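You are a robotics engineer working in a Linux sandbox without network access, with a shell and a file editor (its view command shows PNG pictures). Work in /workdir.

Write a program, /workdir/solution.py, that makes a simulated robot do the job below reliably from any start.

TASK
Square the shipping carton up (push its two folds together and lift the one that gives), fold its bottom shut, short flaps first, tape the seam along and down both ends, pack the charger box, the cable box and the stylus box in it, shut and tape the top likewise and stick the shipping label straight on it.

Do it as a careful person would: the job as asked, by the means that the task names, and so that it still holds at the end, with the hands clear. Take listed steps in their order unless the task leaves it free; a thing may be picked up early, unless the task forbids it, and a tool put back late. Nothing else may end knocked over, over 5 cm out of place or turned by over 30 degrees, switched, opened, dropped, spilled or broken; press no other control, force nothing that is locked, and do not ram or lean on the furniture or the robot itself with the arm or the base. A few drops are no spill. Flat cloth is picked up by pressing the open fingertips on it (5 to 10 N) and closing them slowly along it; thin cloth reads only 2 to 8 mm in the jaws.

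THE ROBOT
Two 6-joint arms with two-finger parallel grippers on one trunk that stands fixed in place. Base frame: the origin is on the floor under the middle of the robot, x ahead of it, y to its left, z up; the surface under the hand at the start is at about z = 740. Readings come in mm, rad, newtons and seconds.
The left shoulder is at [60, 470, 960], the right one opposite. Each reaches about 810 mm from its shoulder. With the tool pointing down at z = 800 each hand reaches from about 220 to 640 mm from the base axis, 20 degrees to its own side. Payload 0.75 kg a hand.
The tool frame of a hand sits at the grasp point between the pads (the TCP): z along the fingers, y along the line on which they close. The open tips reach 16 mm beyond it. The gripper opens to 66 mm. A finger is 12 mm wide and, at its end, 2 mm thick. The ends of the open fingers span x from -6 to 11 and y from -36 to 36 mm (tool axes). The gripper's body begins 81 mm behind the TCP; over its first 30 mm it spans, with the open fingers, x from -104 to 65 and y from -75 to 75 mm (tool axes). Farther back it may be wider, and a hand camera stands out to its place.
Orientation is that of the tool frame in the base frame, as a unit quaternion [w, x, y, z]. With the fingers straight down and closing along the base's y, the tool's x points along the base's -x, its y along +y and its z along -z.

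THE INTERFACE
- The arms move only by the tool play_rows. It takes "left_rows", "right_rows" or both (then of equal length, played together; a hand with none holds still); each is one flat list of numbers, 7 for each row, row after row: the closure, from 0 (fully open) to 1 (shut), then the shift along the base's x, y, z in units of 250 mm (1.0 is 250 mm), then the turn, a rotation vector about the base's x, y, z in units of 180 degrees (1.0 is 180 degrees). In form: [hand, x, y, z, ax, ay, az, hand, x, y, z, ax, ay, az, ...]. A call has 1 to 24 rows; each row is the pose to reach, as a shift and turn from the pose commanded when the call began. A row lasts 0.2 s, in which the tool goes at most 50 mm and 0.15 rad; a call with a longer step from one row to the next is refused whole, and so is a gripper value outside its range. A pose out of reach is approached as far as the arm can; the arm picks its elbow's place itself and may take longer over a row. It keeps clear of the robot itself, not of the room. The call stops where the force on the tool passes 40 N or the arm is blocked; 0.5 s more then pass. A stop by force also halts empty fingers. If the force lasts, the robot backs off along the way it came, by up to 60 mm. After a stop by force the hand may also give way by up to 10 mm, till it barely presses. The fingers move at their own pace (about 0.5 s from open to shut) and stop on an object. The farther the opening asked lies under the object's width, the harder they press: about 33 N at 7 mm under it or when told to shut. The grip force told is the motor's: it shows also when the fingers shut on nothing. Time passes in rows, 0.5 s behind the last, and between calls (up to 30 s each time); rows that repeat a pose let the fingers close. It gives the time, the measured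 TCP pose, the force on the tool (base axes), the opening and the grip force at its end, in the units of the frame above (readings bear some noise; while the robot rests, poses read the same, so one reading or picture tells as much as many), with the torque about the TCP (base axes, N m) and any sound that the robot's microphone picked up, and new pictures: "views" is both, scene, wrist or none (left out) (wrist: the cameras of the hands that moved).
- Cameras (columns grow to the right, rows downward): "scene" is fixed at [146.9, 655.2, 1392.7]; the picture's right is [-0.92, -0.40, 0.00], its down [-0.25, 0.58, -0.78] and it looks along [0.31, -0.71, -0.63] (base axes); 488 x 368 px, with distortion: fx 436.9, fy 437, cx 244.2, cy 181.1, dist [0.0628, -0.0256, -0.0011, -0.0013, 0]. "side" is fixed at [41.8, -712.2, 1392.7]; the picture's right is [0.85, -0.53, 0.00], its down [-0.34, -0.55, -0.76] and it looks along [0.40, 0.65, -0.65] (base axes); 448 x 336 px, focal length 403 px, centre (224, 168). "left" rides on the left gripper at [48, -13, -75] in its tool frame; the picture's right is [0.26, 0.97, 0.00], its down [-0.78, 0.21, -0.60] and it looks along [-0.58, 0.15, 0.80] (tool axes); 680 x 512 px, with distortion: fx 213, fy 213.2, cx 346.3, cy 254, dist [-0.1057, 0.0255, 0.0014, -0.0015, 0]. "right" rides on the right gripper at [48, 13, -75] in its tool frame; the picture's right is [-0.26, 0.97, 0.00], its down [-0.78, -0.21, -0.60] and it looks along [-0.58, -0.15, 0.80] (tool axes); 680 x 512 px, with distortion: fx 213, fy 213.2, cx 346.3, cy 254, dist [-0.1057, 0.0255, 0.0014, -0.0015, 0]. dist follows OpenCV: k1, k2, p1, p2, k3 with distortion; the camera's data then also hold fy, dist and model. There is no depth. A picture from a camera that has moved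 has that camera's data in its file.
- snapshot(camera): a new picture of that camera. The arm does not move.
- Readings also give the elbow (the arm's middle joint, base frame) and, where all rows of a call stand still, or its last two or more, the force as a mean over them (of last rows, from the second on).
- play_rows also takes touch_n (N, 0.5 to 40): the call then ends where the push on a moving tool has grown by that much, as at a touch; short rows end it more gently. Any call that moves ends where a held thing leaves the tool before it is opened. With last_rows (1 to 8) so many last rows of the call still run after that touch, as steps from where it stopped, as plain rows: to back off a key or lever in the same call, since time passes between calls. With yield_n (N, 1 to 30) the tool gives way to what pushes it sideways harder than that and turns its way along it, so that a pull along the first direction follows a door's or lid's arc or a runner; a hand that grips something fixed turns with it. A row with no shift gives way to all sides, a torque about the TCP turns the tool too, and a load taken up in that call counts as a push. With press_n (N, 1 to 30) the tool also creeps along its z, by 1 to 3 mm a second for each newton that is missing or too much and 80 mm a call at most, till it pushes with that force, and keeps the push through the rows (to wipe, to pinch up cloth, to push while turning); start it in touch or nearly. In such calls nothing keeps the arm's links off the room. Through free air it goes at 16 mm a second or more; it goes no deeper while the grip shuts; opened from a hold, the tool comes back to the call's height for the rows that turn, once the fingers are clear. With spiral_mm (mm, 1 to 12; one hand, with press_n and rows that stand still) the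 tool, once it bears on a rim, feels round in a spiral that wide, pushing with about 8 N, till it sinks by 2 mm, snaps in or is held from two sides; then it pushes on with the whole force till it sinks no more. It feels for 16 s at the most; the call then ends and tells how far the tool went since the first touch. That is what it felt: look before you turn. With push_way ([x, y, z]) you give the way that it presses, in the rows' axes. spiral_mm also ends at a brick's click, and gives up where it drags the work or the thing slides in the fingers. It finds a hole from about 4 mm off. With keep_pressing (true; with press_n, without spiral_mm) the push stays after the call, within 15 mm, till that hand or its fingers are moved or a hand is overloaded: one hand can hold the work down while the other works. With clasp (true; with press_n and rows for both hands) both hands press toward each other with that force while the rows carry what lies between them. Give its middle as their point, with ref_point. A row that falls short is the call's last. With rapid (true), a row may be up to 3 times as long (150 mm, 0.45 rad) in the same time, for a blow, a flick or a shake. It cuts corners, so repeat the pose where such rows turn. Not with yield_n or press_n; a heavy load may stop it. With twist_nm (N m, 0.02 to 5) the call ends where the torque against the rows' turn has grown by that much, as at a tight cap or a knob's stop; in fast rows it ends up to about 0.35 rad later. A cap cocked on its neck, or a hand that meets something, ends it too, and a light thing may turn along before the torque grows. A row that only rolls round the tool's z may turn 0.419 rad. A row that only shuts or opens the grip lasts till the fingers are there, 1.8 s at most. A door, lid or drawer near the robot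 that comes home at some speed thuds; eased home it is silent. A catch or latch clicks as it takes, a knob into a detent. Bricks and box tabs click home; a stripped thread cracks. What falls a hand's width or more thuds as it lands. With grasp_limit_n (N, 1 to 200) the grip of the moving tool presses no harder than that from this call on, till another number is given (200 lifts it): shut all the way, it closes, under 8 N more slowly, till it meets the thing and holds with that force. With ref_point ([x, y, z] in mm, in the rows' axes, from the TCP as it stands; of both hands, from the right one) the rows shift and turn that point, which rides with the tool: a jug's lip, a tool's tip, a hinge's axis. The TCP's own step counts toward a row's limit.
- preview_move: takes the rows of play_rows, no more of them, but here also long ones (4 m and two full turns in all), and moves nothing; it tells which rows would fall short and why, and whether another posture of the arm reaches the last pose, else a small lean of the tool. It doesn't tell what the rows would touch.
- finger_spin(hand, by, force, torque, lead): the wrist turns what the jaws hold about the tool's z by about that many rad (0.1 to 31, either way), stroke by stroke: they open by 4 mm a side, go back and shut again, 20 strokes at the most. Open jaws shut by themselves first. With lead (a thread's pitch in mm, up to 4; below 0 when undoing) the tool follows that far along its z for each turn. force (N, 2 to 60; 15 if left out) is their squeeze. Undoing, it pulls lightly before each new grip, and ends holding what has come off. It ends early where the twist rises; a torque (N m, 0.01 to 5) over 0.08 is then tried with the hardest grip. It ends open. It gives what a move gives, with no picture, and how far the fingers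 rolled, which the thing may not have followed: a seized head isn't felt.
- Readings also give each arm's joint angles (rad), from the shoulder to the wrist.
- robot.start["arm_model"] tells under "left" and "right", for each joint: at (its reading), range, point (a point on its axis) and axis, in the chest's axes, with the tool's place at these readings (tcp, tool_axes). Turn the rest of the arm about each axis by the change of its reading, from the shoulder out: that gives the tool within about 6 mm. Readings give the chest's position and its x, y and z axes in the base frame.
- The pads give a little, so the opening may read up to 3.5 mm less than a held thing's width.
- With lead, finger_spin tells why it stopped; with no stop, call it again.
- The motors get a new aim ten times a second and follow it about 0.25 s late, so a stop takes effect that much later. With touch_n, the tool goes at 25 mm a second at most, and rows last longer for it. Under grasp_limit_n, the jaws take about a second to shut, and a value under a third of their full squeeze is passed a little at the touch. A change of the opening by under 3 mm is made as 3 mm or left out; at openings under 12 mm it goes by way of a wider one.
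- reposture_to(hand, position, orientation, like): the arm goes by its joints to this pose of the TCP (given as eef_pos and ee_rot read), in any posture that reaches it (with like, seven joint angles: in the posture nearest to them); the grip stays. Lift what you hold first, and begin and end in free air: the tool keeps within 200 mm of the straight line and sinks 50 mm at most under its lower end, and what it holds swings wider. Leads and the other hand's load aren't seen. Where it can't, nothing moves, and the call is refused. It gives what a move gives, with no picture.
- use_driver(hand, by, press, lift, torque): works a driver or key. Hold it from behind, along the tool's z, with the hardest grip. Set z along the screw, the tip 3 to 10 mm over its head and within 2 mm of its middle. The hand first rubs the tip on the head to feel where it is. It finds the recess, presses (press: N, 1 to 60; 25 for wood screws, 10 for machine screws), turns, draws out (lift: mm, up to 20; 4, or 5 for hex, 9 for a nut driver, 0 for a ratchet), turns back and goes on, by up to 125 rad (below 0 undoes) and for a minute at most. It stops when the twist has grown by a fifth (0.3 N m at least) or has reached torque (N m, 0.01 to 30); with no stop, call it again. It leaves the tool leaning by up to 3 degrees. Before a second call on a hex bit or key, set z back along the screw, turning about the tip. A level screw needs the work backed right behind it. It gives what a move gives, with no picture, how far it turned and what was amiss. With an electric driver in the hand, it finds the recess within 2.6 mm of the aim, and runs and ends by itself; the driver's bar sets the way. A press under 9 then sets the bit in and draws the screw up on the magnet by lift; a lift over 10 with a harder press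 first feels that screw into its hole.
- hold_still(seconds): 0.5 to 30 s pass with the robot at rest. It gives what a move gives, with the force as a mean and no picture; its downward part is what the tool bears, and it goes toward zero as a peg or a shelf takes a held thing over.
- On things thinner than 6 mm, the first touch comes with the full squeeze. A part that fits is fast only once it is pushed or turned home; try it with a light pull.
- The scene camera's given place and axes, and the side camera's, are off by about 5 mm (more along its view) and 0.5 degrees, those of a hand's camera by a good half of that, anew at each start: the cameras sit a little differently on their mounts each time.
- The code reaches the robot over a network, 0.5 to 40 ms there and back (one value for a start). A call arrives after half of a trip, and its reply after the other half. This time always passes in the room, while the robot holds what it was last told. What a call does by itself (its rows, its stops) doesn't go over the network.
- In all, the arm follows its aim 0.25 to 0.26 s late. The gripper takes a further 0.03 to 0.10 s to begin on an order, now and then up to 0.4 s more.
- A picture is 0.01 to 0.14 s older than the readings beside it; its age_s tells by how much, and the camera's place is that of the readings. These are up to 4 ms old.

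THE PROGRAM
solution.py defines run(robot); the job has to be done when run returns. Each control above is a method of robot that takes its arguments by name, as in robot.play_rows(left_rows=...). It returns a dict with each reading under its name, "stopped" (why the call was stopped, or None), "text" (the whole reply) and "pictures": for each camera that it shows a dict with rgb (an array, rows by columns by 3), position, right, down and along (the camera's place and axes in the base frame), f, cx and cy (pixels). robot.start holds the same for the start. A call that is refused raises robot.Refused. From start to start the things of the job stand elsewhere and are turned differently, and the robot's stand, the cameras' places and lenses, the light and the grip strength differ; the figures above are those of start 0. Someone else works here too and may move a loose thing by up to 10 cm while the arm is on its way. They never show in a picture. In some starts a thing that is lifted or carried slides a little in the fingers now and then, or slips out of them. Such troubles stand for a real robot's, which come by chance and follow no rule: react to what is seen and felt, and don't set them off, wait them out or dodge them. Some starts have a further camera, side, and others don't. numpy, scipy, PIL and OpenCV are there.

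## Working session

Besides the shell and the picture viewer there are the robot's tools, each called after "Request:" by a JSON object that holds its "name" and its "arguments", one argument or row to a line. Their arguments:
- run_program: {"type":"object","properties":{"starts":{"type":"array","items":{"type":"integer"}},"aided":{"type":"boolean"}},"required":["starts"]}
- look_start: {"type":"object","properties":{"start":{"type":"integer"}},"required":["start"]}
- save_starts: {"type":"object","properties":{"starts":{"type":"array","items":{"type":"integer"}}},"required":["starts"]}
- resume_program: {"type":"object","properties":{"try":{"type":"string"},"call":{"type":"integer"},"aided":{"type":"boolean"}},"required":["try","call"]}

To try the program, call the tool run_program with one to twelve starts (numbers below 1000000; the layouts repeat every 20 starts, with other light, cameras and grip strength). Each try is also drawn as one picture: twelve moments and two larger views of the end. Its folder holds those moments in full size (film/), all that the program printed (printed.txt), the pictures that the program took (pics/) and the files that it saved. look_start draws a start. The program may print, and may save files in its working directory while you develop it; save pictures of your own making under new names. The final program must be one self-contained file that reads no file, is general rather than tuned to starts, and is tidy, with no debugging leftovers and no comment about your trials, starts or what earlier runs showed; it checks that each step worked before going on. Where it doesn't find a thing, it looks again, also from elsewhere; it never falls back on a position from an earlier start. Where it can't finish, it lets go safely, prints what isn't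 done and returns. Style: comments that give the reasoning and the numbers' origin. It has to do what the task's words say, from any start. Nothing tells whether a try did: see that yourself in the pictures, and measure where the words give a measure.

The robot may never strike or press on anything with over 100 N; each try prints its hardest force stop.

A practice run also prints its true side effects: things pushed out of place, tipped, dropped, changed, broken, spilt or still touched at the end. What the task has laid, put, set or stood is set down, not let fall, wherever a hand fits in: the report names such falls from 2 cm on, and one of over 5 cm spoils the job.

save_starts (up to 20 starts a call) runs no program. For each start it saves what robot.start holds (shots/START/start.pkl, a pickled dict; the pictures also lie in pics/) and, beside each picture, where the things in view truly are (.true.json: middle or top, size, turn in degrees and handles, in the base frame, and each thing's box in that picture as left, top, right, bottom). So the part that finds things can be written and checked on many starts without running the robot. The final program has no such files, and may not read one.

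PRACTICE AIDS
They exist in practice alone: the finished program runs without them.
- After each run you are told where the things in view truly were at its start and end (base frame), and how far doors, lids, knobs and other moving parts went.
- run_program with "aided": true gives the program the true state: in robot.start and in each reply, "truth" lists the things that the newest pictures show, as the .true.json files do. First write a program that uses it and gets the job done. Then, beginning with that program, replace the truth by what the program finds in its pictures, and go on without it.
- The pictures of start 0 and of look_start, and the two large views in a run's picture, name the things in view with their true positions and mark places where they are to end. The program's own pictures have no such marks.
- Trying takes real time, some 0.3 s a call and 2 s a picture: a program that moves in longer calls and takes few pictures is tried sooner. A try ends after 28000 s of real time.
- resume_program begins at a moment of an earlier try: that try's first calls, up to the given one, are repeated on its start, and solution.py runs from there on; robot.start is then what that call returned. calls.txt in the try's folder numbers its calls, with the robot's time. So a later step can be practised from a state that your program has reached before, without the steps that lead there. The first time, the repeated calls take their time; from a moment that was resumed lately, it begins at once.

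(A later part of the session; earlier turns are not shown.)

```bash
cd /workdir && cat src/10_geom.py src/20_motion.py
```

```text
import itertools

import numpy as np
import cv2
from scipy import ndimage, optimize
from scipy.spatial.transform import Rotation

HANDS = ("left", "right")
TABLE = 740.0                   # height of the table top (task sheet)
EX, EY, EZ = np.eye(3)


class Failed(Exception):
    """A step did not work and cannot be put right."""


# ------------------------------------------------------------------ geometry
# Poses are 4 x 4 matrices in mm; angles in the task's steps are in degrees.

def vec(*a):
    return np.array(a, float)


def unit(v):
    return np.asarray(v, float) / np.linalg.norm(v)


def pose(p=(0, 0, 0), rot=None):
    t = np.eye(4)
    t[:3, 3] = p
    if rot is not None:
        t[:3, :3] = rot
    return t


def shift(x, y, z):
    return pose((x, y, z))


def rot_of(v):
    return cv2.Rodrigues(np.asarray(v, float))[0]


def rotvec(rot):
    return Rotation.from_matrix(rot[:3, :3]).as_rotvec()


def turn(axis, degrees, about=(0, 0, 0)):
    rot = rot_of(unit(axis) * np.radians(degrees))
    return pose(np.asarray(about, float) - rot @ about, rot)


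def inv(t):
    return pose(-t[:3, :3].T @ t[:3, 3], t[:3, :3].T)


def at(t, points):
    return np.asarray(points, float) @ t[:3, :3].T + t[:3, 3]


def moved(t, d):
    return pose(t[:3, 3] + d, t[:3, :3])


def aim(p, z, y):
    """Tool pose at p with the fingers along z, closing as nearly along y as can be."""
    z = unit(z)
    y = unit(y - z * np.dot(y, z))
    return pose(p, np.column_stack([np.cross(y, z), y, z]))


def flat_pose(x, y, yaw, z=TABLE):
    return shift(x, y, z) @ turn(EZ, yaw)


def yaw_of(t):
    return np.degrees(np.arctan2(t[1, 0], t[0, 0]))


def wrap(degrees, period=360.0):
    return (degrees + period / 2) % period - period / 2


def gap(a, b):
    """Distance in mm and angle in rad between two poses."""
    cos = (np.sum(a[:3, :3] * b[:3, :3]) - 1) / 2
    return np.linalg.norm(a[:3, 3] - b[:3, 3]), np.arccos(np.clip(cos, -1, 1))


def blend(a, b, s):
    step = rot_of(s * rotvec(b[:3, :3] @ a[:3, :3].T))
    return pose(a[:3, 3] + s * (b[:3, 3] - a[:3, 3]), step @ a[:3, :3])


def nudged(t, d):
    """The pose shifted by d[:3] and turned about its own origin by the rotation vector d[3:]."""
    return pose(t[:3, 3] + d[:3], rot_of(d[3:6]) @ t[:3, :3])


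def offset(a, b):
    """The six numbers that nudge a into b."""
    return np.r_[b[:3, 3] - a[:3, 3], rotvec(b[:3, :3] @ a[:3, :3].T)]


# ---------------------------------------------------------------- kinematics
# Link lengths and joint ranges as robot.start["arm_model"] gives them; its third joint is fixed.

SIDE = {"left": -1, "right": 1}
UPPER_OUT, UPPER, FOREARM, HAND = 60.0, 300.0, 300.0, 199.7
# Two ranges are cut short: the elbow stays out of the room behind the robot, and bent, since near the
# stretched arm the joints' friction reads as 40 N on the tool.
LIMITS = np.array([[-3.054, 3.054], [-0.9, 1.221], [0.6, 3.106],
                   [-3.054, 3.054], [-1.832, 2.199], [-3.054, 3.054]])
TOOL_AXES = np.array([[0, 0, 1.0], [0, 1, 0], [-1, 0, 0]])


def shoulder(hand):
    return vec(60, -470 * SIDE[hand], 960)


def spin(axis, a):
    c, s = np.cos(a), np.sin(a)
    return np.array([[[1, 0, 0], [0, c, -s], [0, s, c]], [[c, 0, s], [0, 1, 0], [-s, 0, c]],
                     [[c, -s, 0], [s, c, 0], [0, 0, 1]]][axis])


def chain(hand, q):
    """Tool pose, the six joint axes and a point on each."""
    s, top = SIDE[hand], shoulder(hand)
    waist = spin(2, s * q[0])
    elbow = top + waist @ spin(1, q[1]) @ (UPPER_OUT, 0, UPPER)
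    fore = waist @ spin(1, q[1] + q[2] - np.pi / 2)
    wrist = elbow + FOREARM * fore[:, 0]
    rolled = fore @ spin(0, s * q[3])
    last = rolled @ spin(1, q[4]) @ spin(0, s * q[5])
    axes = np.array([s * EZ, waist[:, 1], waist[:, 1], s * fore[:, 0], rolled[:, 1], s * last[:, 0]])
    points = np.array([top, top, elbow, wrist, wrist, wrist])
    return pose(wrist + HAND * last[:, 0], last @ TOOL_AXES), axes, points


def forward(hand, q):
    return chain(hand, q)[0]


def jacobian(hand, q):
    tool, axes, points = chain(hand, q)
    return np.vstack([np.cross(axes, tool[:3, 3] - points).T, axes.T])


def inverse(hand, tool, flip=False):
    """Joint angles with the elbow up; beyond reach the elbow's angle comes out under its limit."""
    s = SIDE[hand]
    w = tool[:3, 3] - HAND * tool[:3, 2] - shoulder(hand)
    heading, out = np.arctan2(w[1], w[0]), np.hypot(w[0], w[1])
    upper, crook = np.hypot(UPPER_OUT, UPPER), np.arctan2(UPPER_OUT, UPPER)
    cos = (w @ w - upper ** 2 - FOREARM ** 2) / (2 * upper * FOREARM)
    bend = np.arccos(np.clip(cos, -1, 1))
    lift = np.arctan2(out, w[2]) - crook - np.arctan2(FOREARM * np.sin(bend), upper + FOREARM * np.cos(bend))
    elbow = bend + crook if cos <= 1 else 1 - cos
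    m = (spin(2, heading) @ spin(1, lift + bend + crook - np.pi / 2)).T @ tool[:3, :3] @ TOOL_AXES.T
    f = -1 if flip else 1
    return vec(s * heading, lift, elbow, s * np.arctan2(f * m[1, 0], -f * m[2, 0]),
               f * np.arccos(np.clip(m[0, 0], -1, 1)), s * np.arctan2(f * m[0, 1], f * m[0, 2]))


# ----------------------------------------------------------------------- arms
# The readings come from the motors. What truly holds differs from them by a fixed offset in each
# joint and a shift of the arm's foot, and the hand's camera sits a little off its place. All poses
# in the task's steps are true ones; Arm converts.

ROW_UNITS = vec(250, 250, 250, np.pi, np.pi, np.pi)
STICTION = vec(3, 10, 7.5, 4, 4, 3) / 1000       # rad that each joint trails its command, measured
SAG = vec(0, 67, 15, 85, 85, 0) / 1e6            # rad for each mm of lever, measured


class Arm:
    def __init__(self, hand):
        self.hand = hand
        self.error = np.zeros(15)     # joint offsets (6), shift of the foot (3), camera mount (6)
        self.trim = np.zeros(6)       # what the joints sag beyond the friction model, rad
        self.opening = 66.0
        self.load = np.zeros((0, 4))  # balls round what the hand holds, in the tool frame

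    def read(self, reply):
        w, x, y, z = reply[self.hand + "_ee_rot"]
        self.reading = pose(reply[self.hand + "_eef_pos"], Rotation.from_quat([x, y, z, w]).as_matrix())
        self.joints = np.array(reply[self.hand + "_joint angles"])[[0, 1, 3, 4, 5, 6]]
        self.force = np.array(reply[self.hand + "_force"])
        self.width = reply[self.hand + "_opening"]

    def forget(self):
        """At the start and after a stop the robot's command is the pose that it reads."""
        self.sent, self.q, self.way = self.reading, self.joints, np.zeros(6)

    def true(self, q, error=None):
        error = self.error if error is None else error
        return moved(forward(self.hand, q + error[:6]), error[6:9])

    @property
    def tool(self):
        """Where the tool truly is."""
        return self.true(self.joints) @ inv(forward(self.hand, self.joints)) @ self.reading

    @property
    def goal(self):
        """Where the tool was last told to be."""
        return self.true(self.q)

    def solve(self, tool, flip):
        return inverse(self.hand, moved(tool, -self.error[6:9]), flip) - self.error[:6]

    def trace(self, poses, q):
        """Joint angles along the poses, going on from q; angles run on past their limits."""
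        path = []
        for tool in poses:
            both = [self.solve(tool, flip) for flip in (False, True)]
            both = [q + wrap(b - q, 2 * np.pi) for b in both]
            q = min(both, key=lambda b: np.abs(b - q).sum())
            path.append(q)

    def command(self, q):
        """The pose to ask for so that the joints, which trail and sag, come to q."""
        step = q - self.q
        self.way = np.clip(self.way + step / 0.002, -1, 1)
        self.q = q
        # Sag and the shoulder's friction grow with the lever (mm) of the weight beyond each joint.
        tool, axes, points = chain(self.hand, q)
        middles = np.tile((points[3] + tool[:3, 3]) / 2, (6, 1))
        middles[1] = 0.35 * points[2] + 0.4 * points[3] + 0.25 * tool[:3, 3]
        lever = (np.cross(middles - points, -EZ) * axes).sum(1)
        lead = self.way * (STICTION + vec(0, 23e-6, 0, 0, 0, 0) * np.abs(lever))
        return forward(self.hand, q + lead - SAG * lever + self.trim)

    def balls(self, q, opening=None):
        """Balls (x, y, z, radius) that cover the arm, its hand and its load."""
        half = (self.opening if opening is None else opening) / 2
        tool, _, points = chain(self.hand, q + self.error[:6])
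        fingers = [(x, s * (half + y), z, r) for s in (-1, 1) for x, y, z, r in FINGER]
        local = np.vstack([fingers, BODY, (48, 13 * SIDE[self.hand], -80, 21), self.load])
        links = [points[3] + s * (points[2] - points[3]) for s in np.linspace(0, 1, 7)] + [(points[1] + points[2]) / 2]
        centres = np.vstack([at(tool, local[:, :3]), links]) + self.error[6:9]
        return np.c_[centres, np.r_[local[:, 3], 40, 40, 42, 42, 42, 45, 55, 55]]


# The gripper as balls in the tool frame, from the task sheet and from the hands' views of each other.
FINGER = [(2, 1, 12, 4), (3, 3, 0, 7), (5, 7, -18, 12), (8, 12, -42, 20), (6, 14, -68, 22)]
BODY = [(-5, y, -100, 26) for y in (-56, -28, 0, 28, 56)] + [
    (-55, 0, -108, 28), (-82, 0, -108, 27), (0, 0, -135, 40), (0, 0, -170, 40)]


def block(frame, size, centre=(0, 0, 0)):
    """An obstacle: the inverse of its pose and half its size."""
    return inv(frame @ pose(centre)), np.asarray(size, float) / 2


def clearance(balls, blocks, others=None):
    """The least gap between the balls and the blocks or the other balls."""
    frames, halves = np.array([b[0] for b in blocks]), np.array([b[1] for b in blocks])
    out = np.abs(balls[:, :3] @ frames[:, :3, :3].transpose(0, 2, 1) + frames[:, None, :3, 3]) - halves[:, None]
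    gaps = np.linalg.norm(np.maximum(out, 0), axis=2) + np.minimum(out.max(2), 0) - balls[:, 3]
    if others is None:
        return gaps.min()
    apart = np.linalg.norm(balls[:, None, :3] - others[:, :3], axis=2) - balls[:, 3:] - others[:, 3]
    return min(gaps.min(), apart.min())


def slack(path):
    """How far the joints stay from their limits, in rad."""
    return min((path - LIMITS[:, 0]).min(), (LIMITS[:, 1] - path).min())


def densify(waypoints, mm, rad):
    """Straight lines through the waypoints ({hand: poses}) in steps that all hands take together."""
    lists = list(waypoints.values())
    out = [[] for _ in lists]
    for i in range(1, len(lists[0])):
        steps = int(max(max(np.divide(gap(w[i - 1], w[i]), (mm, rad))) for w in lists)) + 1
        for rows, w in zip(out, lists):
            rows += [blend(w[i - 1], w[i], (k + 1) / steps) for k in range(steps)]
    return dict(zip(waypoints, out))


def between(a, b, rad):
    steps = int(np.abs((b - a) * (2, 2, 1.5, 1, 1, 0.7)).max() / rad) + 1
    return [a + (b - a) * (k + 1) / steps for k in range(steps)]


def find_way(start, goal, free):
    """Joint waypoints from start to goal by two random trees that grow together (RRT-Connect)."""
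    def open_line(a, b):
        return all(free(q) for q in between(a, b, 0.05))

    if open_line(start, goal):
        return [start, goal]
    random = np.random.default_rng(0)
    trees = [[[start]], [[goal]]]
    for round_ in range(1500):
        spread = vec(0.4, 0.5, 0.5, 0.6, 0.6, 0.6) * (0.5 + round_ / 150)
        target = start + (goal - start) * random.uniform(-0.1, 1.1) + random.normal(size=6) * spread
        target = np.clip(target, LIMITS[:, 0] + 0.1, LIMITS[:, 1] - 0.1)
        ends = []
        for tree in trees[::1 if round_ % 2 else -1]:
            branch = min(tree, key=lambda b: np.abs(b[-1] - target).sum())
            reached = list(itertools.takewhile(free, between(branch[-1], target, 0.05)))
            if not reached:
                break
            tree.append(branch + [reached[-1]])
            ends.append(reached[-1])
            target = reached[-1]
        if len(ends) == 2 and np.allclose(*ends):
            way = trees[0][-1] + trees[1][-1][-2::-1]
            way = [start] + [q for a, b in zip(way, way[1:]) for q in between(a, b, 0.3)]
            short = [0]
            while short[-1] < len(way) - 1:
                short.append(next((k for k in range(len(way) - 1, short[-1] + 1, -1)
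                                   if open_line(way[short[-1]], way[k])), short[-1] + 1))
            return [way[k] for k in short]
    raise Failed("no free way for the arm")


class Rig:
    """Both arms, and the things that they have to keep clear of."""

    def __init__(self, robot):
        self.robot = robot
        self.arms = {hand: Arm(hand) for hand in HANDS}
        self.take(robot.start)
        for arm in self.arms.values():
            arm.forget()
        # The robot's platform has its top at z = 833 and its front at x = 175.
        self.things = {"table": [block(shift(400, 0, TABLE - 100), (3000, 3000, 200))],
                       "robot": [block(shift(0, 0, 815), (350, 1240, 40))]
                       + [block(pose(shoulder(h)), (190, 190, 200), (0, 0, -60)) for h in HANDS]}

    def take(self, reply):
        self.reply = reply
        for arm in self.arms.values():
            arm.read(reply)

    def other(self, hand):
        return self.arms[HANDS[hand == "left"]]

    def blocks(self, ignore=()):
        return [b for name, group in self.things.items() if name not in ignore for b in group]

    def room(self, hand, q, ignore=(), opening=None):
        """The gap between this arm at q and all else."""
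        other = self.other(hand)
        return clearance(self.arms[hand].balls(q, opening)[:-2], self.blocks(ignore),
                         None if "arm" in ignore else other.balls(other.q))

    def play(self, paths, rest=0, **options):
        """Run joint paths of equal length. False if the robot stopped on the way."""
        arms = [self.arms[hand] for hand in paths]
        rows = densify({a.hand: [a.sent] + [a.command(q) for q in paths[a.hand]] for a in arms}, 48, 0.145)
        rows = {hand: poses + poses[-1:] * rest for hand, poses in rows.items()}
        for first in range(0, len(rows[arms[0].hand]), 24):
            part = {a.hand + "_rows": [float(x) for t in rows[a.hand][first:first + 24]
                                       for x in (1 - a.opening / 66, *offset(a.sent, t) / ROW_UNITS)] for a in arms}
            self.take(self.robot.play_rows(**part, **options))
            if self.reply["stopped"]:
                for arm in self.arms.values():
                    arm.forget()
                return False
            if "out of reach" in self.reply["text"]:
                # The call has ended at a pose that is not told; a move to where it is makes it known.
                for arm in arms:
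                    self.reposture(arm.hand, arm.joints)
                return False
            for arm in arms:
                arm.sent = rows[arm.hand][first:first + 24][-1]
        return True

    def line(self, waypoints, speed=100, rest=0, **options):
        """Straight lines through true poses ({hand: pose or poses}), at about this speed in mm/s."""
        waypoints = {hand: [self.arms[hand].goal] + list(np.reshape(w, (-1, 4, 4))) for hand, w in waypoints.items()}
        paths = {hand: self.arms[hand].trace(poses, self.arms[hand].q)
                 for hand, poses in densify(waypoints, speed / 5, min(speed / 1200, 0.12)).items()}
        if min(slack(path) for path in paths.values()) < -0.01:
            raise Failed("a move lies out of the arm's reach")
        return self.play(paths, rest, **options)

    def settle(self, *hands, within=1.5):
        """Take out what the joints still lack; only for hands that touch nothing."""
        for _ in range(3):
            arms = [a for a in map(self.arms.get, hands) if gap(a.tool, a.goal)[0] > within]
            if not arms:
                return
            for arm in arms:
                lack = arm.q - arm.trace([arm.tool], arm.q)[0]
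                arm.way = np.where(lack * arm.way < -0.003, -0.5 * arm.way, arm.way)
                arm.trim = np.clip(arm.trim + lack, -0.06, 0.06)
            self.play({arm.hand: [arm.q] for arm in arms})

    def grip(self, openings, rest=0, **options):
        for hand, opening in openings.items():
            self.arms[hand].opening = opening
        return self.play({hand: [self.arms[hand].q] for hand in openings}, rest, **options)

    def rate(self, hand, poses, ignore=(), opening=None, enough=15):
        """The better wrist posture for a run of poses: (merit, first joint angles, least gap)."""
        arm = self.arms[hand]
        poses = [poses[0]] + densify({hand: poses}, 25, 0.15)[hand]
        best = (-np.inf, None, -np.inf)
        for flip in (False, True):
            path = arm.trace(poses, arm.solve(poses[0], flip))
            spare = slack(path)
            if spare < 0.03 or np.abs(path[:, 4]).min() < 0.12:
                continue
            gap_ = min(self.room(hand, q, ignore, opening) for q in path)
            # A straight wrist swings round fast, so it costs merit, as do joints near their ends.
            swing = np.abs(np.diff(path[:, 3])).max(initial=0)
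            merit = (min(gap_, enough) + 30 * min(spare, 0.25) - 60 * max(swing - 0.25, 0)
                     - 0.5 * np.abs(path[0] - arm.q).sum() - 2 * max(np.abs(path[:, 3]).max() - 1.6, 0))
            best = max(best, (merit, path[0], gap_), key=lambda b: b[0])
        return best

    def choose(self, hand, runs, ignore=(), opening=None, least=0, enough=15):
        """The best of several runs of poses, and the joint angles at which to begin it."""
        rated = [(*self.rate(hand, run, ignore, opening, enough), run) for run in runs]
        _, q, gap_, run = max(rated, key=lambda r: r[0])
        print("   choose", hand, len(runs), sum(r[1] is not None for r in rated), "gap %.0f" % gap_, q)
        if gap_ < least:
            raise Failed("the %s hand has no room" % hand)
        return run, q

    def travel(self, hand, goal, ignore=(), margin=30):
        """Go to joint angles, or to a pose, round all that is known to stand in the way."""
        arm = self.arms[hand]
        if np.ndim(goal) == 2:
            goal = self.rate(hand, [goal], ignore)[1]
            if goal is None:
                raise Failed("a place lies out of the arm's reach")
        ends = [(arm.true(q), self.room(hand, q, ignore)) for q in (arm.q, goal)]

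        def free(q):
            # The margin narrows toward an end that is itself close to something.
            tool = arm.true(q)
            need = min(margin, *(gap_ - 2 + 0.15 * gap(tool, end)[0] for end, gap_ in ends))
            return self.room(hand, q, ignore) >= need

        way = find_way(arm.q, goal, free)
        path = [q for a, b in zip(way, way[1:]) for q in between(a, b, 0.11)]
        # Poses do not tell the wrist which way to bend on from straight; there it goes by its joints.
        straight = ndimage.binary_dilation([abs(q[4]) < 0.15 for q in path])
        for by_joints, run in itertools.groupby(zip(straight, path), key=lambda s: s[0]):
            run = [q for _, q in run]
            if not (all(self.reposture(hand, q) for q in run[::-6][::-1]) if by_joints else self.play({hand: run})):
                raise Failed("the %s arm did not get through" % hand)

    def reposture(self, hand, q):
        arm, tool = self.arms[hand], forward(hand, q)
        x, y, z, w = Rotation.from_matrix(tool[:3, :3]).as_quat()
        self.take(self.robot.reposture_to(hand=hand, position=tool[:3, 3].tolist(), orientation=[w, x, y, z],
                                          like=np.insert(q, 2, 0).tolist()))
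        for stopped in self.arms.values() if self.reply["stopped"] else [arm]:
            stopped.forget()
        return not self.reply["stopped"]
```

```bash
cd /workdir && cat src/45_carton.py exp/h.py exp/e17.py
```

```text
# ----------------------------------------------------------------- the carton
# Its frame: origin in its middle, y along the seams toward its left end, z toward the flaps that
# are worked on. The sizes are measured on the flat carton; the walls are hinged at their inner faces.

LONG, WIDE, BOARD, FLAP = 220.0, 150.0, 3.5, 76.0
FAR, LEFT, NEAR, RIGHT = range(4)
RIM = (50.5, 47.0, 50.5, 47.0)          # the flaps' creases, from the middle
SPAN = (LONG, WIDE, LONG, WIDE)
UPPER_FLAPS, LOWER_FLAPS = 0, 1


class Carton:
    def __init__(self, frame, skew=0.0):
        self.frame = frame
        self.skew = skew                 # degrees by which the end walls stand off square
        self.flaps = np.zeros((2, 4))    # degrees by which each flap is folded in

    def wall(self, side):
        """A wall's frame: origin in the middle of the board, x outward, z as the carton's."""
        s = np.radians(self.skew)
        place = (shift(0, LONG / 2, 0) @ turn(EZ, 90 + self.skew) if side % 2
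                 else shift(WIDE / 2 * np.cos(s), WIDE / 2 * np.sin(s), 0))
        return self.frame @ turn(EZ, 180 * (side // 2)) @ place @ shift(BOARD / 2, 0, 0)

    def flap(self, side, end=UPPER_FLAPS, angle=None):
        """A flap's frame: origin in the middle of its crease, x out of its outer face, z toward its edge."""
        angle = self.flaps[end, side] if angle is None else angle
        return self.wall(side) @ turn(EX, 180 * end) @ shift(0, 0, RIM[side]) @ turn(EY, -angle)

    def panels(self):
        """Middle and size of each wall and flap."""
        return [(self.wall(k), (BOARD, SPAN[k], 2 * RIM[k])) for k in range(4)] + [
            (self.flap(k, end) @ shift(0, 0, FLAP / 2), (BOARD, SPAN[k] - 6, FLAP)) for end in (0, 1) for k in range(4)]

    def blocks(self):
        return [block(*panel) for panel in self.panels()]

import pickle,sys,json,time
np.set_printoptions(precision=1,suppress=True,linewidth=200)
class Rec:
    def __init__(s,robot): s.robot=robot; s.start=robot.start; s.log=[]; s.n=0; s.truth={}; s.upd(robot.start); s.Refused=robot.Refused
    def upd(s,r):
        for t in r.get('truth') or []: s.truth[t['name']]=dict(t,n=s.n)
    def __getattr__(s,k):
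        def f(**a):
            r=getattr(s.robot,k)(**a); s.n+=1; s.upd(r); d=dict(r); d['n']=s.n; d['call']=k
            if RIG: d['err']={h:RIG[0].arms[h].error.copy() for h in HANDS}
            s.log.append(d)
            if r.get('stopped'): print('  #%d STOP'%s.n,r['stopped'])
            for l in r['text'].split('\n'):
                if ('reach' in l or not l.startswith(('t:','left','right','chest','truth','stopped','stops so far'))) and l.strip() and k!='snapshot': print('  #%d'%s.n,l[:200])
            return r
        return f
RIG=[]
def DOWN(*p): return aim(p,-EZ,EY)
def st(tag=''):
    g=RIG[0]; T=g.robot.truth; o='#%d %s'%(g.robot.n,tag)
    for h in HANDS:
        a=g.arms[h]; e=offset(a.goal,a.tool); o+=f" {h[0]}{a.tool[:3,3].round().astype(int)} e{e[:3].round().astype(int)} F{a.force.round().astype(int)} w{a.width:.0f}"
    c=T.get('shipping carton'); P='shipping carton '
    w=lambda n: '%d'%T[P+n]['now']+('' if T[P+n]['n']==g.robot.n else '?') if P+n in T else '-'
    if c: o+=f" C {np.array(c['centre']).astype(int)} y{c['yaw']:.0f} t{c['tilt']}{'' if c['n']==g.robot.n else '?'} wall {w('left wall')},{w('right wall')}"+''.join(' '+e[0]+':'+','.join(w(s+' '+e+' flap') for s in('left','right','front','back')) for e in('bottom','top'))
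    print(o)
def snap(*cams):
    for c in cams or ('scene',): RIG[0].robot.snapshot(camera=c)
def save(**k):
    g=RIG[0]; pickle.dump(dict(k,arms={h:dict(vars(g.arms[h])) for h in HANDS},things=g.things,n=g.robot.n+BASE[0],truth=g.robot.truth),open('state_%d.pkl'%(g.robot.n+BASE[0]),'wb')); print('saved at',g.robot.n+BASE[0])
BASE=[0]
def run(robot):
    R=Rec(robot); g=Rig(R); RIG.append(g); so=sys.stdout; sys.stdout=open('out.txt','w'); S={}
    if STATE:
        S=pickle.loads(STATE); g.things=S['things']; BASE[0]=S['n']
        for k,t in S['truth'].items(): R.truth.setdefault(k,dict(t,n=-1))
        for h in HANDS: vars(g.arms[h]).update(S['arms'][h])
    try: main(g,S)
    except Exception:
        import traceback; traceback.print_exc(file=sys.stdout); print('EXC',file=so)
    finally: sys.stdout.close(); sys.stdout=so; pickle.dump(R.log,open('log.pkl','wb'))
def tpose(name):
    t=RIG[0].robot.truth[name]; return flat_pose(t['centre'][0],t['centre'][1],t['yaw'],t['centre'][2])
def truth_things(g):
    T=g.robot.truth; g.things.pop('unknown',None)
    for n in('charger box','cable box','stylus box','label feeder','shipping label'):
        if n in T: g.things[n]=[block(tpose(n),np.maximum(T[n]['size'],2))]
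    if 'red tape gun' in T: F=tpose('red tape gun'); g.things['gun']=[block(F,(110,110,58),(35,3,0)),block(F,(307,50,58),(0,-15,0))]
    if 'leaflet' in T: F=tpose('leaflet'); g.things['leaflet']=[block(F@shift(0,s*48,0)@turn(EX,s*20),(420,4,282)) for s in(-1,1)]
def direction(heading,dip): return (turn(EZ,heading)@turn(EY,dip))[:3,0]
def tipped(p,heading,dip,roll=0,tip=(2,0,16)):
    "tool pose with its tip point at p; roll 0: jaws level, camera underneath"
    return pose(p)@turn(EZ,heading)@turn(EY,dip)@pose(rot=TOOL_AXES)@turn(EZ,roll)@pose(-np.array(tip,float))
def move_box(g,hand,name,to):
    F=tpose(name); w=g.robot.truth[name]['size'][1]; h=g.robot.truth[name]['size'][2]
    runs=[]
    for s in(1,-1):
        G=aim(F[:3,3]*(1,1,0)+(0,0,TABLE+max(h-12,22)),-EZ,s*F[:3,1]); G2=to@inv(F)@G
        runs.append([moved(G,(0,0,70)),G,moved(G,(0,0,70)),moved(G2,(0,0,70)),G2])
    run,q=g.choose(hand,runs,ignore=[name],opening=66)
    g.grip({hand:66}); g.travel(hand,q); g.settle(hand); st('above'); g.line({hand:run[1]}); g.settle(hand); st('at')
    g.grip({hand:0},grasp_limit_n=12); st('grip'); print(g.reply[hand+'_finger_force'])
    g.line({hand:run[2:]}); g.settle(hand); st('put'); g.grip({hand:66}); g.line({hand:run[3]})
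    g.things[name]=[block(to,g.robot.truth[name]['size'])]
def gun_balls(GT):
    P=[(38,10,0,60),(143,-47,-12,14),(143,-47,12,14),(100,-20,0,30)]+[(x,-17,0,20) for x in(-140,-110,-80)]
    P=np.array(P,float); return np.c_[at(GT,P[:,:3]),P[:,3]]
def gst():
    t=RIG[0].robot.truth.get('red tape gun'); print('      gun',{k:v for k,v in t.items() if k not in('name','box','size')})
def gun_tilt():
    t=RIG[0].robot.truth['red tape gun']; a=RIG[0].arms['right']; c=np.array(t['centre']); h=np.array(t['handles'][0]); T=inv(a.tool)
    c,h=at(T,c),at(T,h); d=c-h
    print('      gun tilt',t['tilt'],'foot',t['foot_top_z'][0],'handle in tool',h.round(),'centre',c.round(),'alpha %.0f'%np.degrees(np.arctan2(-d[0],d[2])),'' if t['n']==RIG[0].robot.n else 'OLD')
def gun_in_tool():
    t=RIG[0].robot.truth['red tape gun']; T=inv(RIG[0].arms['right'].tool)
    c,h=at(T,t['centre']),at(T,t['handles'][0]); d=c-h; al=np.degrees(np.arctan2(-d[0],d[2]))
    R=(turn(EY,-al)@pose(rot=np.array([[0,0,1],[0,1,0],[-1,0,0.]]).T*0+np.column_stack([EZ,EY,-EX])))[:3,:3]
    return pose((c+h-R@(-93.5,-17.5,0))/2,R)
def sr(tag=''):
    g=RIG[0]; a=g.arms['right']; e=offset(a.goal,a.tool); print(f"#{g.robot.n} {tag} r{a.tool[:3,3].round().astype(int)} e{e[:3].round().astype(int)} {np.degrees(e[3:]).round()} F{a.force.round().astype(int)} w{a.width:.1f}")
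def pick_gun(g):
    F=tpose('red tape gun')@shift(0,2,0); a=g.arms['right']; P0=vec(-73,-17.5,0)
    G=F@tipped(P0,0,90,0,(2,0,12))
    g.grip({'right':50},grasp_limit_n=200)
    run,q=g.choose('right',[[moved(G,(0,0,80)),G]],ignore=['gun','table'],least=-10)
    g.travel('right',q); g.settle('right'); g.line({'right':G}); g.settle('right')
    g.grip({'right':0}); del g.things['gun']
    def P(t): return pose(at(F@turn(EY,t,(150,0,-29)),P0)-at(F,P0))@G
    g.line({'right':[P(t) for t in range(10,81,10)]+[moved(P(80),(0,0,50))]}); snap('scene'); gun_tilt()
    return F
def flat_now():
    return tpose('shipping carton')@turn(EZ,90)@shift(0,-75,-2)
NAMES={NEAR:'front',FAR:'back',LEFT:'left',RIGHT:'right'}
def true_carton(guess,flipped=False):
    "fit the carton to the truth of the newest reply"
    R=RIG[0].robot; T={k[16:]:t for k,t in R.truth.items() if k.startswith('shipping carton') and t['n']==R.n}
    names={NEAR:'back',FAR:'front',LEFT:'left',RIGHT:'right'} if flipped else NAMES; ends=('top','bottom') if flipped else('bottom','top')
    c=Carton(guess.frame,guess.skew); c.flaps=guess.flaps.copy(); pts=[]
    for k,n in names.items():
        w='' if n=='front' else n+' wall'
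        if w in T:
            pts.append((k,None,T[w]['centre']))
            if w: c.skew=(90-T[w]['now'] if n=='back' else T[w]['now']-90)
        for e in(0,1):
            f='%s %s flap'%(n,ends[e])
            if f in T: c.flaps[e,k]=T[f]['now']; pts.append((k,e,T[f]['centre']))
    def res(d):
        c.frame=nudged(guess.frame,d)
        return np.concatenate([(c.wall(k) if e is None else c.flap(k,e)@shift(0,0,38))[:3,3]-p for k,e,p in pts]+[d[3:]*3])
    fit=optimize.least_squares(res,np.zeros(6)); r=res(fit.x); c.misfit=np.abs(r).max()
    return c
def cs(c,tag='',flipped=False):
    g=RIG[0]; c=true_carton(c,flipped); o='#%d %s'%(g.robot.n,tag)
    for h in HANDS:
        a=g.arms[h]; e=offset(a.goal,a.tool); o+=f" {h[0]} e{e[:3].round().astype(int)} F{a.force.round().astype(int)}"
    print(o,'C',c.frame[:3,3].round().astype(int),np.degrees(rotvec(c.frame)).round().astype(int),'skew %.0f'%c.skew,c.flaps.round().astype(int).tolist(),'mf%.0f'%c.misfit); return c
def main(g,S):
    s=S['s']; snap('scene'); flat=S['flat']
    def fold(a,r=150): return vec(0,-35-r*np.cos(np.radians(a)),3.7+r*np.sin(np.radians(a)))
    def T(a,r=150): return flat@tipped(fold(a,r),90,62-min(a,90)*.25+max(a-90,0)*.6,90*s,(4,-33*s,16))
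    c=Carton(flat@shift(0,75,78.5)@turn(EY,-90))
    g.line({'right':moved(T(90,146),(0,7,0))},speed=40)
    L=g.arms['left'].goal
    g.line({'left':[moved(L,(0,30,10)),moved(L,(-60,200,90))]})
    g.line({'right':[moved(T(a,146),(0,5,0)) for a in(100,110,120,128,134)]},speed=50,rest=20); c=cs(c,'over')
    g.line({'right':[moved(T(a,146),(0,5,0)) for a in range(130,79,-10)]+[moved(T(75),(0,-50,30))]},speed=70); snap('scene'); c=cs(c,'rel')
    g.things['carton']=c.blocks(); save(c=vars(c))
    end=flat_pose(370,-170,0,TABLE+126.5)
    def tip(k):
        F=blend(c.frame,end,k); t=np.radians(90*k); F[2,3]=TABLE+126.5*np.sin(t)+76*np.cos(t); return F
    runs=[]
    for dip in(35,45,55):
        for sg in(1,-1):
            f=c.flap(RIGHT); d=np.radians(dip); z=-f[:3,2]*np.cos(d)-f[:3,1]*np.sin(d)
            G=aim(at(f,(0,0,55)),z,sg*f[:3,0])@shift(-2,0,-12)
            runs.append([G@shift(0,0,-60)]+[tip(k/9)@inv(c.frame)@G for k in range(10)])
    g.grip({'right':24})
    R,q=g.choose('right',runs,ignore=['carton'])
    g.travel('right',q); g.settle('right'); g.line({'right':R[1]}); g.settle('right'); c=cs(c,'at'); g.grip({'right':0}); c1=cs(c,'grip')
    for a,b in((2,5),(5,8),(8,11)): g.line({'right':R[a:b]}); c1=cs(c1,b)
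    g.grip({'right':24}); g.line({'right':R[-1]@shift(0,0,-70)}); snap('scene'); c=cs(c1,'stands')
    g.things['carton']=c.blocks(); save(c=vars(c))
    g.grip({'right':0})
    def P(side,f,yaw,roll):
        F=c.flap(side,angle=f); hd=yaw_of(c.wall(side))+180+yaw
        return tipped(at(F,(BOARD/2,0,np.interp(f,(0,90,140),(55,45,35)))),hd,np.interp(f,(0,90,150),(35,55,75)),roll,(4,0,16))
    A=list(range(-20,151,10)); runs={}
    for h,side,yaws in(('left',LEFT,(0,15)),('right',RIGHT,(0,-15))):
        runs[h],q=g.choose(h,[[P(side,f,y,r) for f in A] for y in yaws for r in(0,90,-90,180)],ignore=['carton','arm']); g.travel(h,q)
    g.settle(*HANDS)
    for top in(90,120,150):
        k=A.index(top)+1
        g.line({h:runs[h][1:k] for h in HANDS},speed=80); c1=cs(c,top)
        g.line({h:runs[h][k-1:3:-1] for h in HANDS},speed=80); c1=cs(c,'rel')
    g.line({h:moved(runs[h][3],(0,0,80)) for h in HANDS}); snap('scene','right'); c=cs(c,'end'); save(c=vars(c))
```

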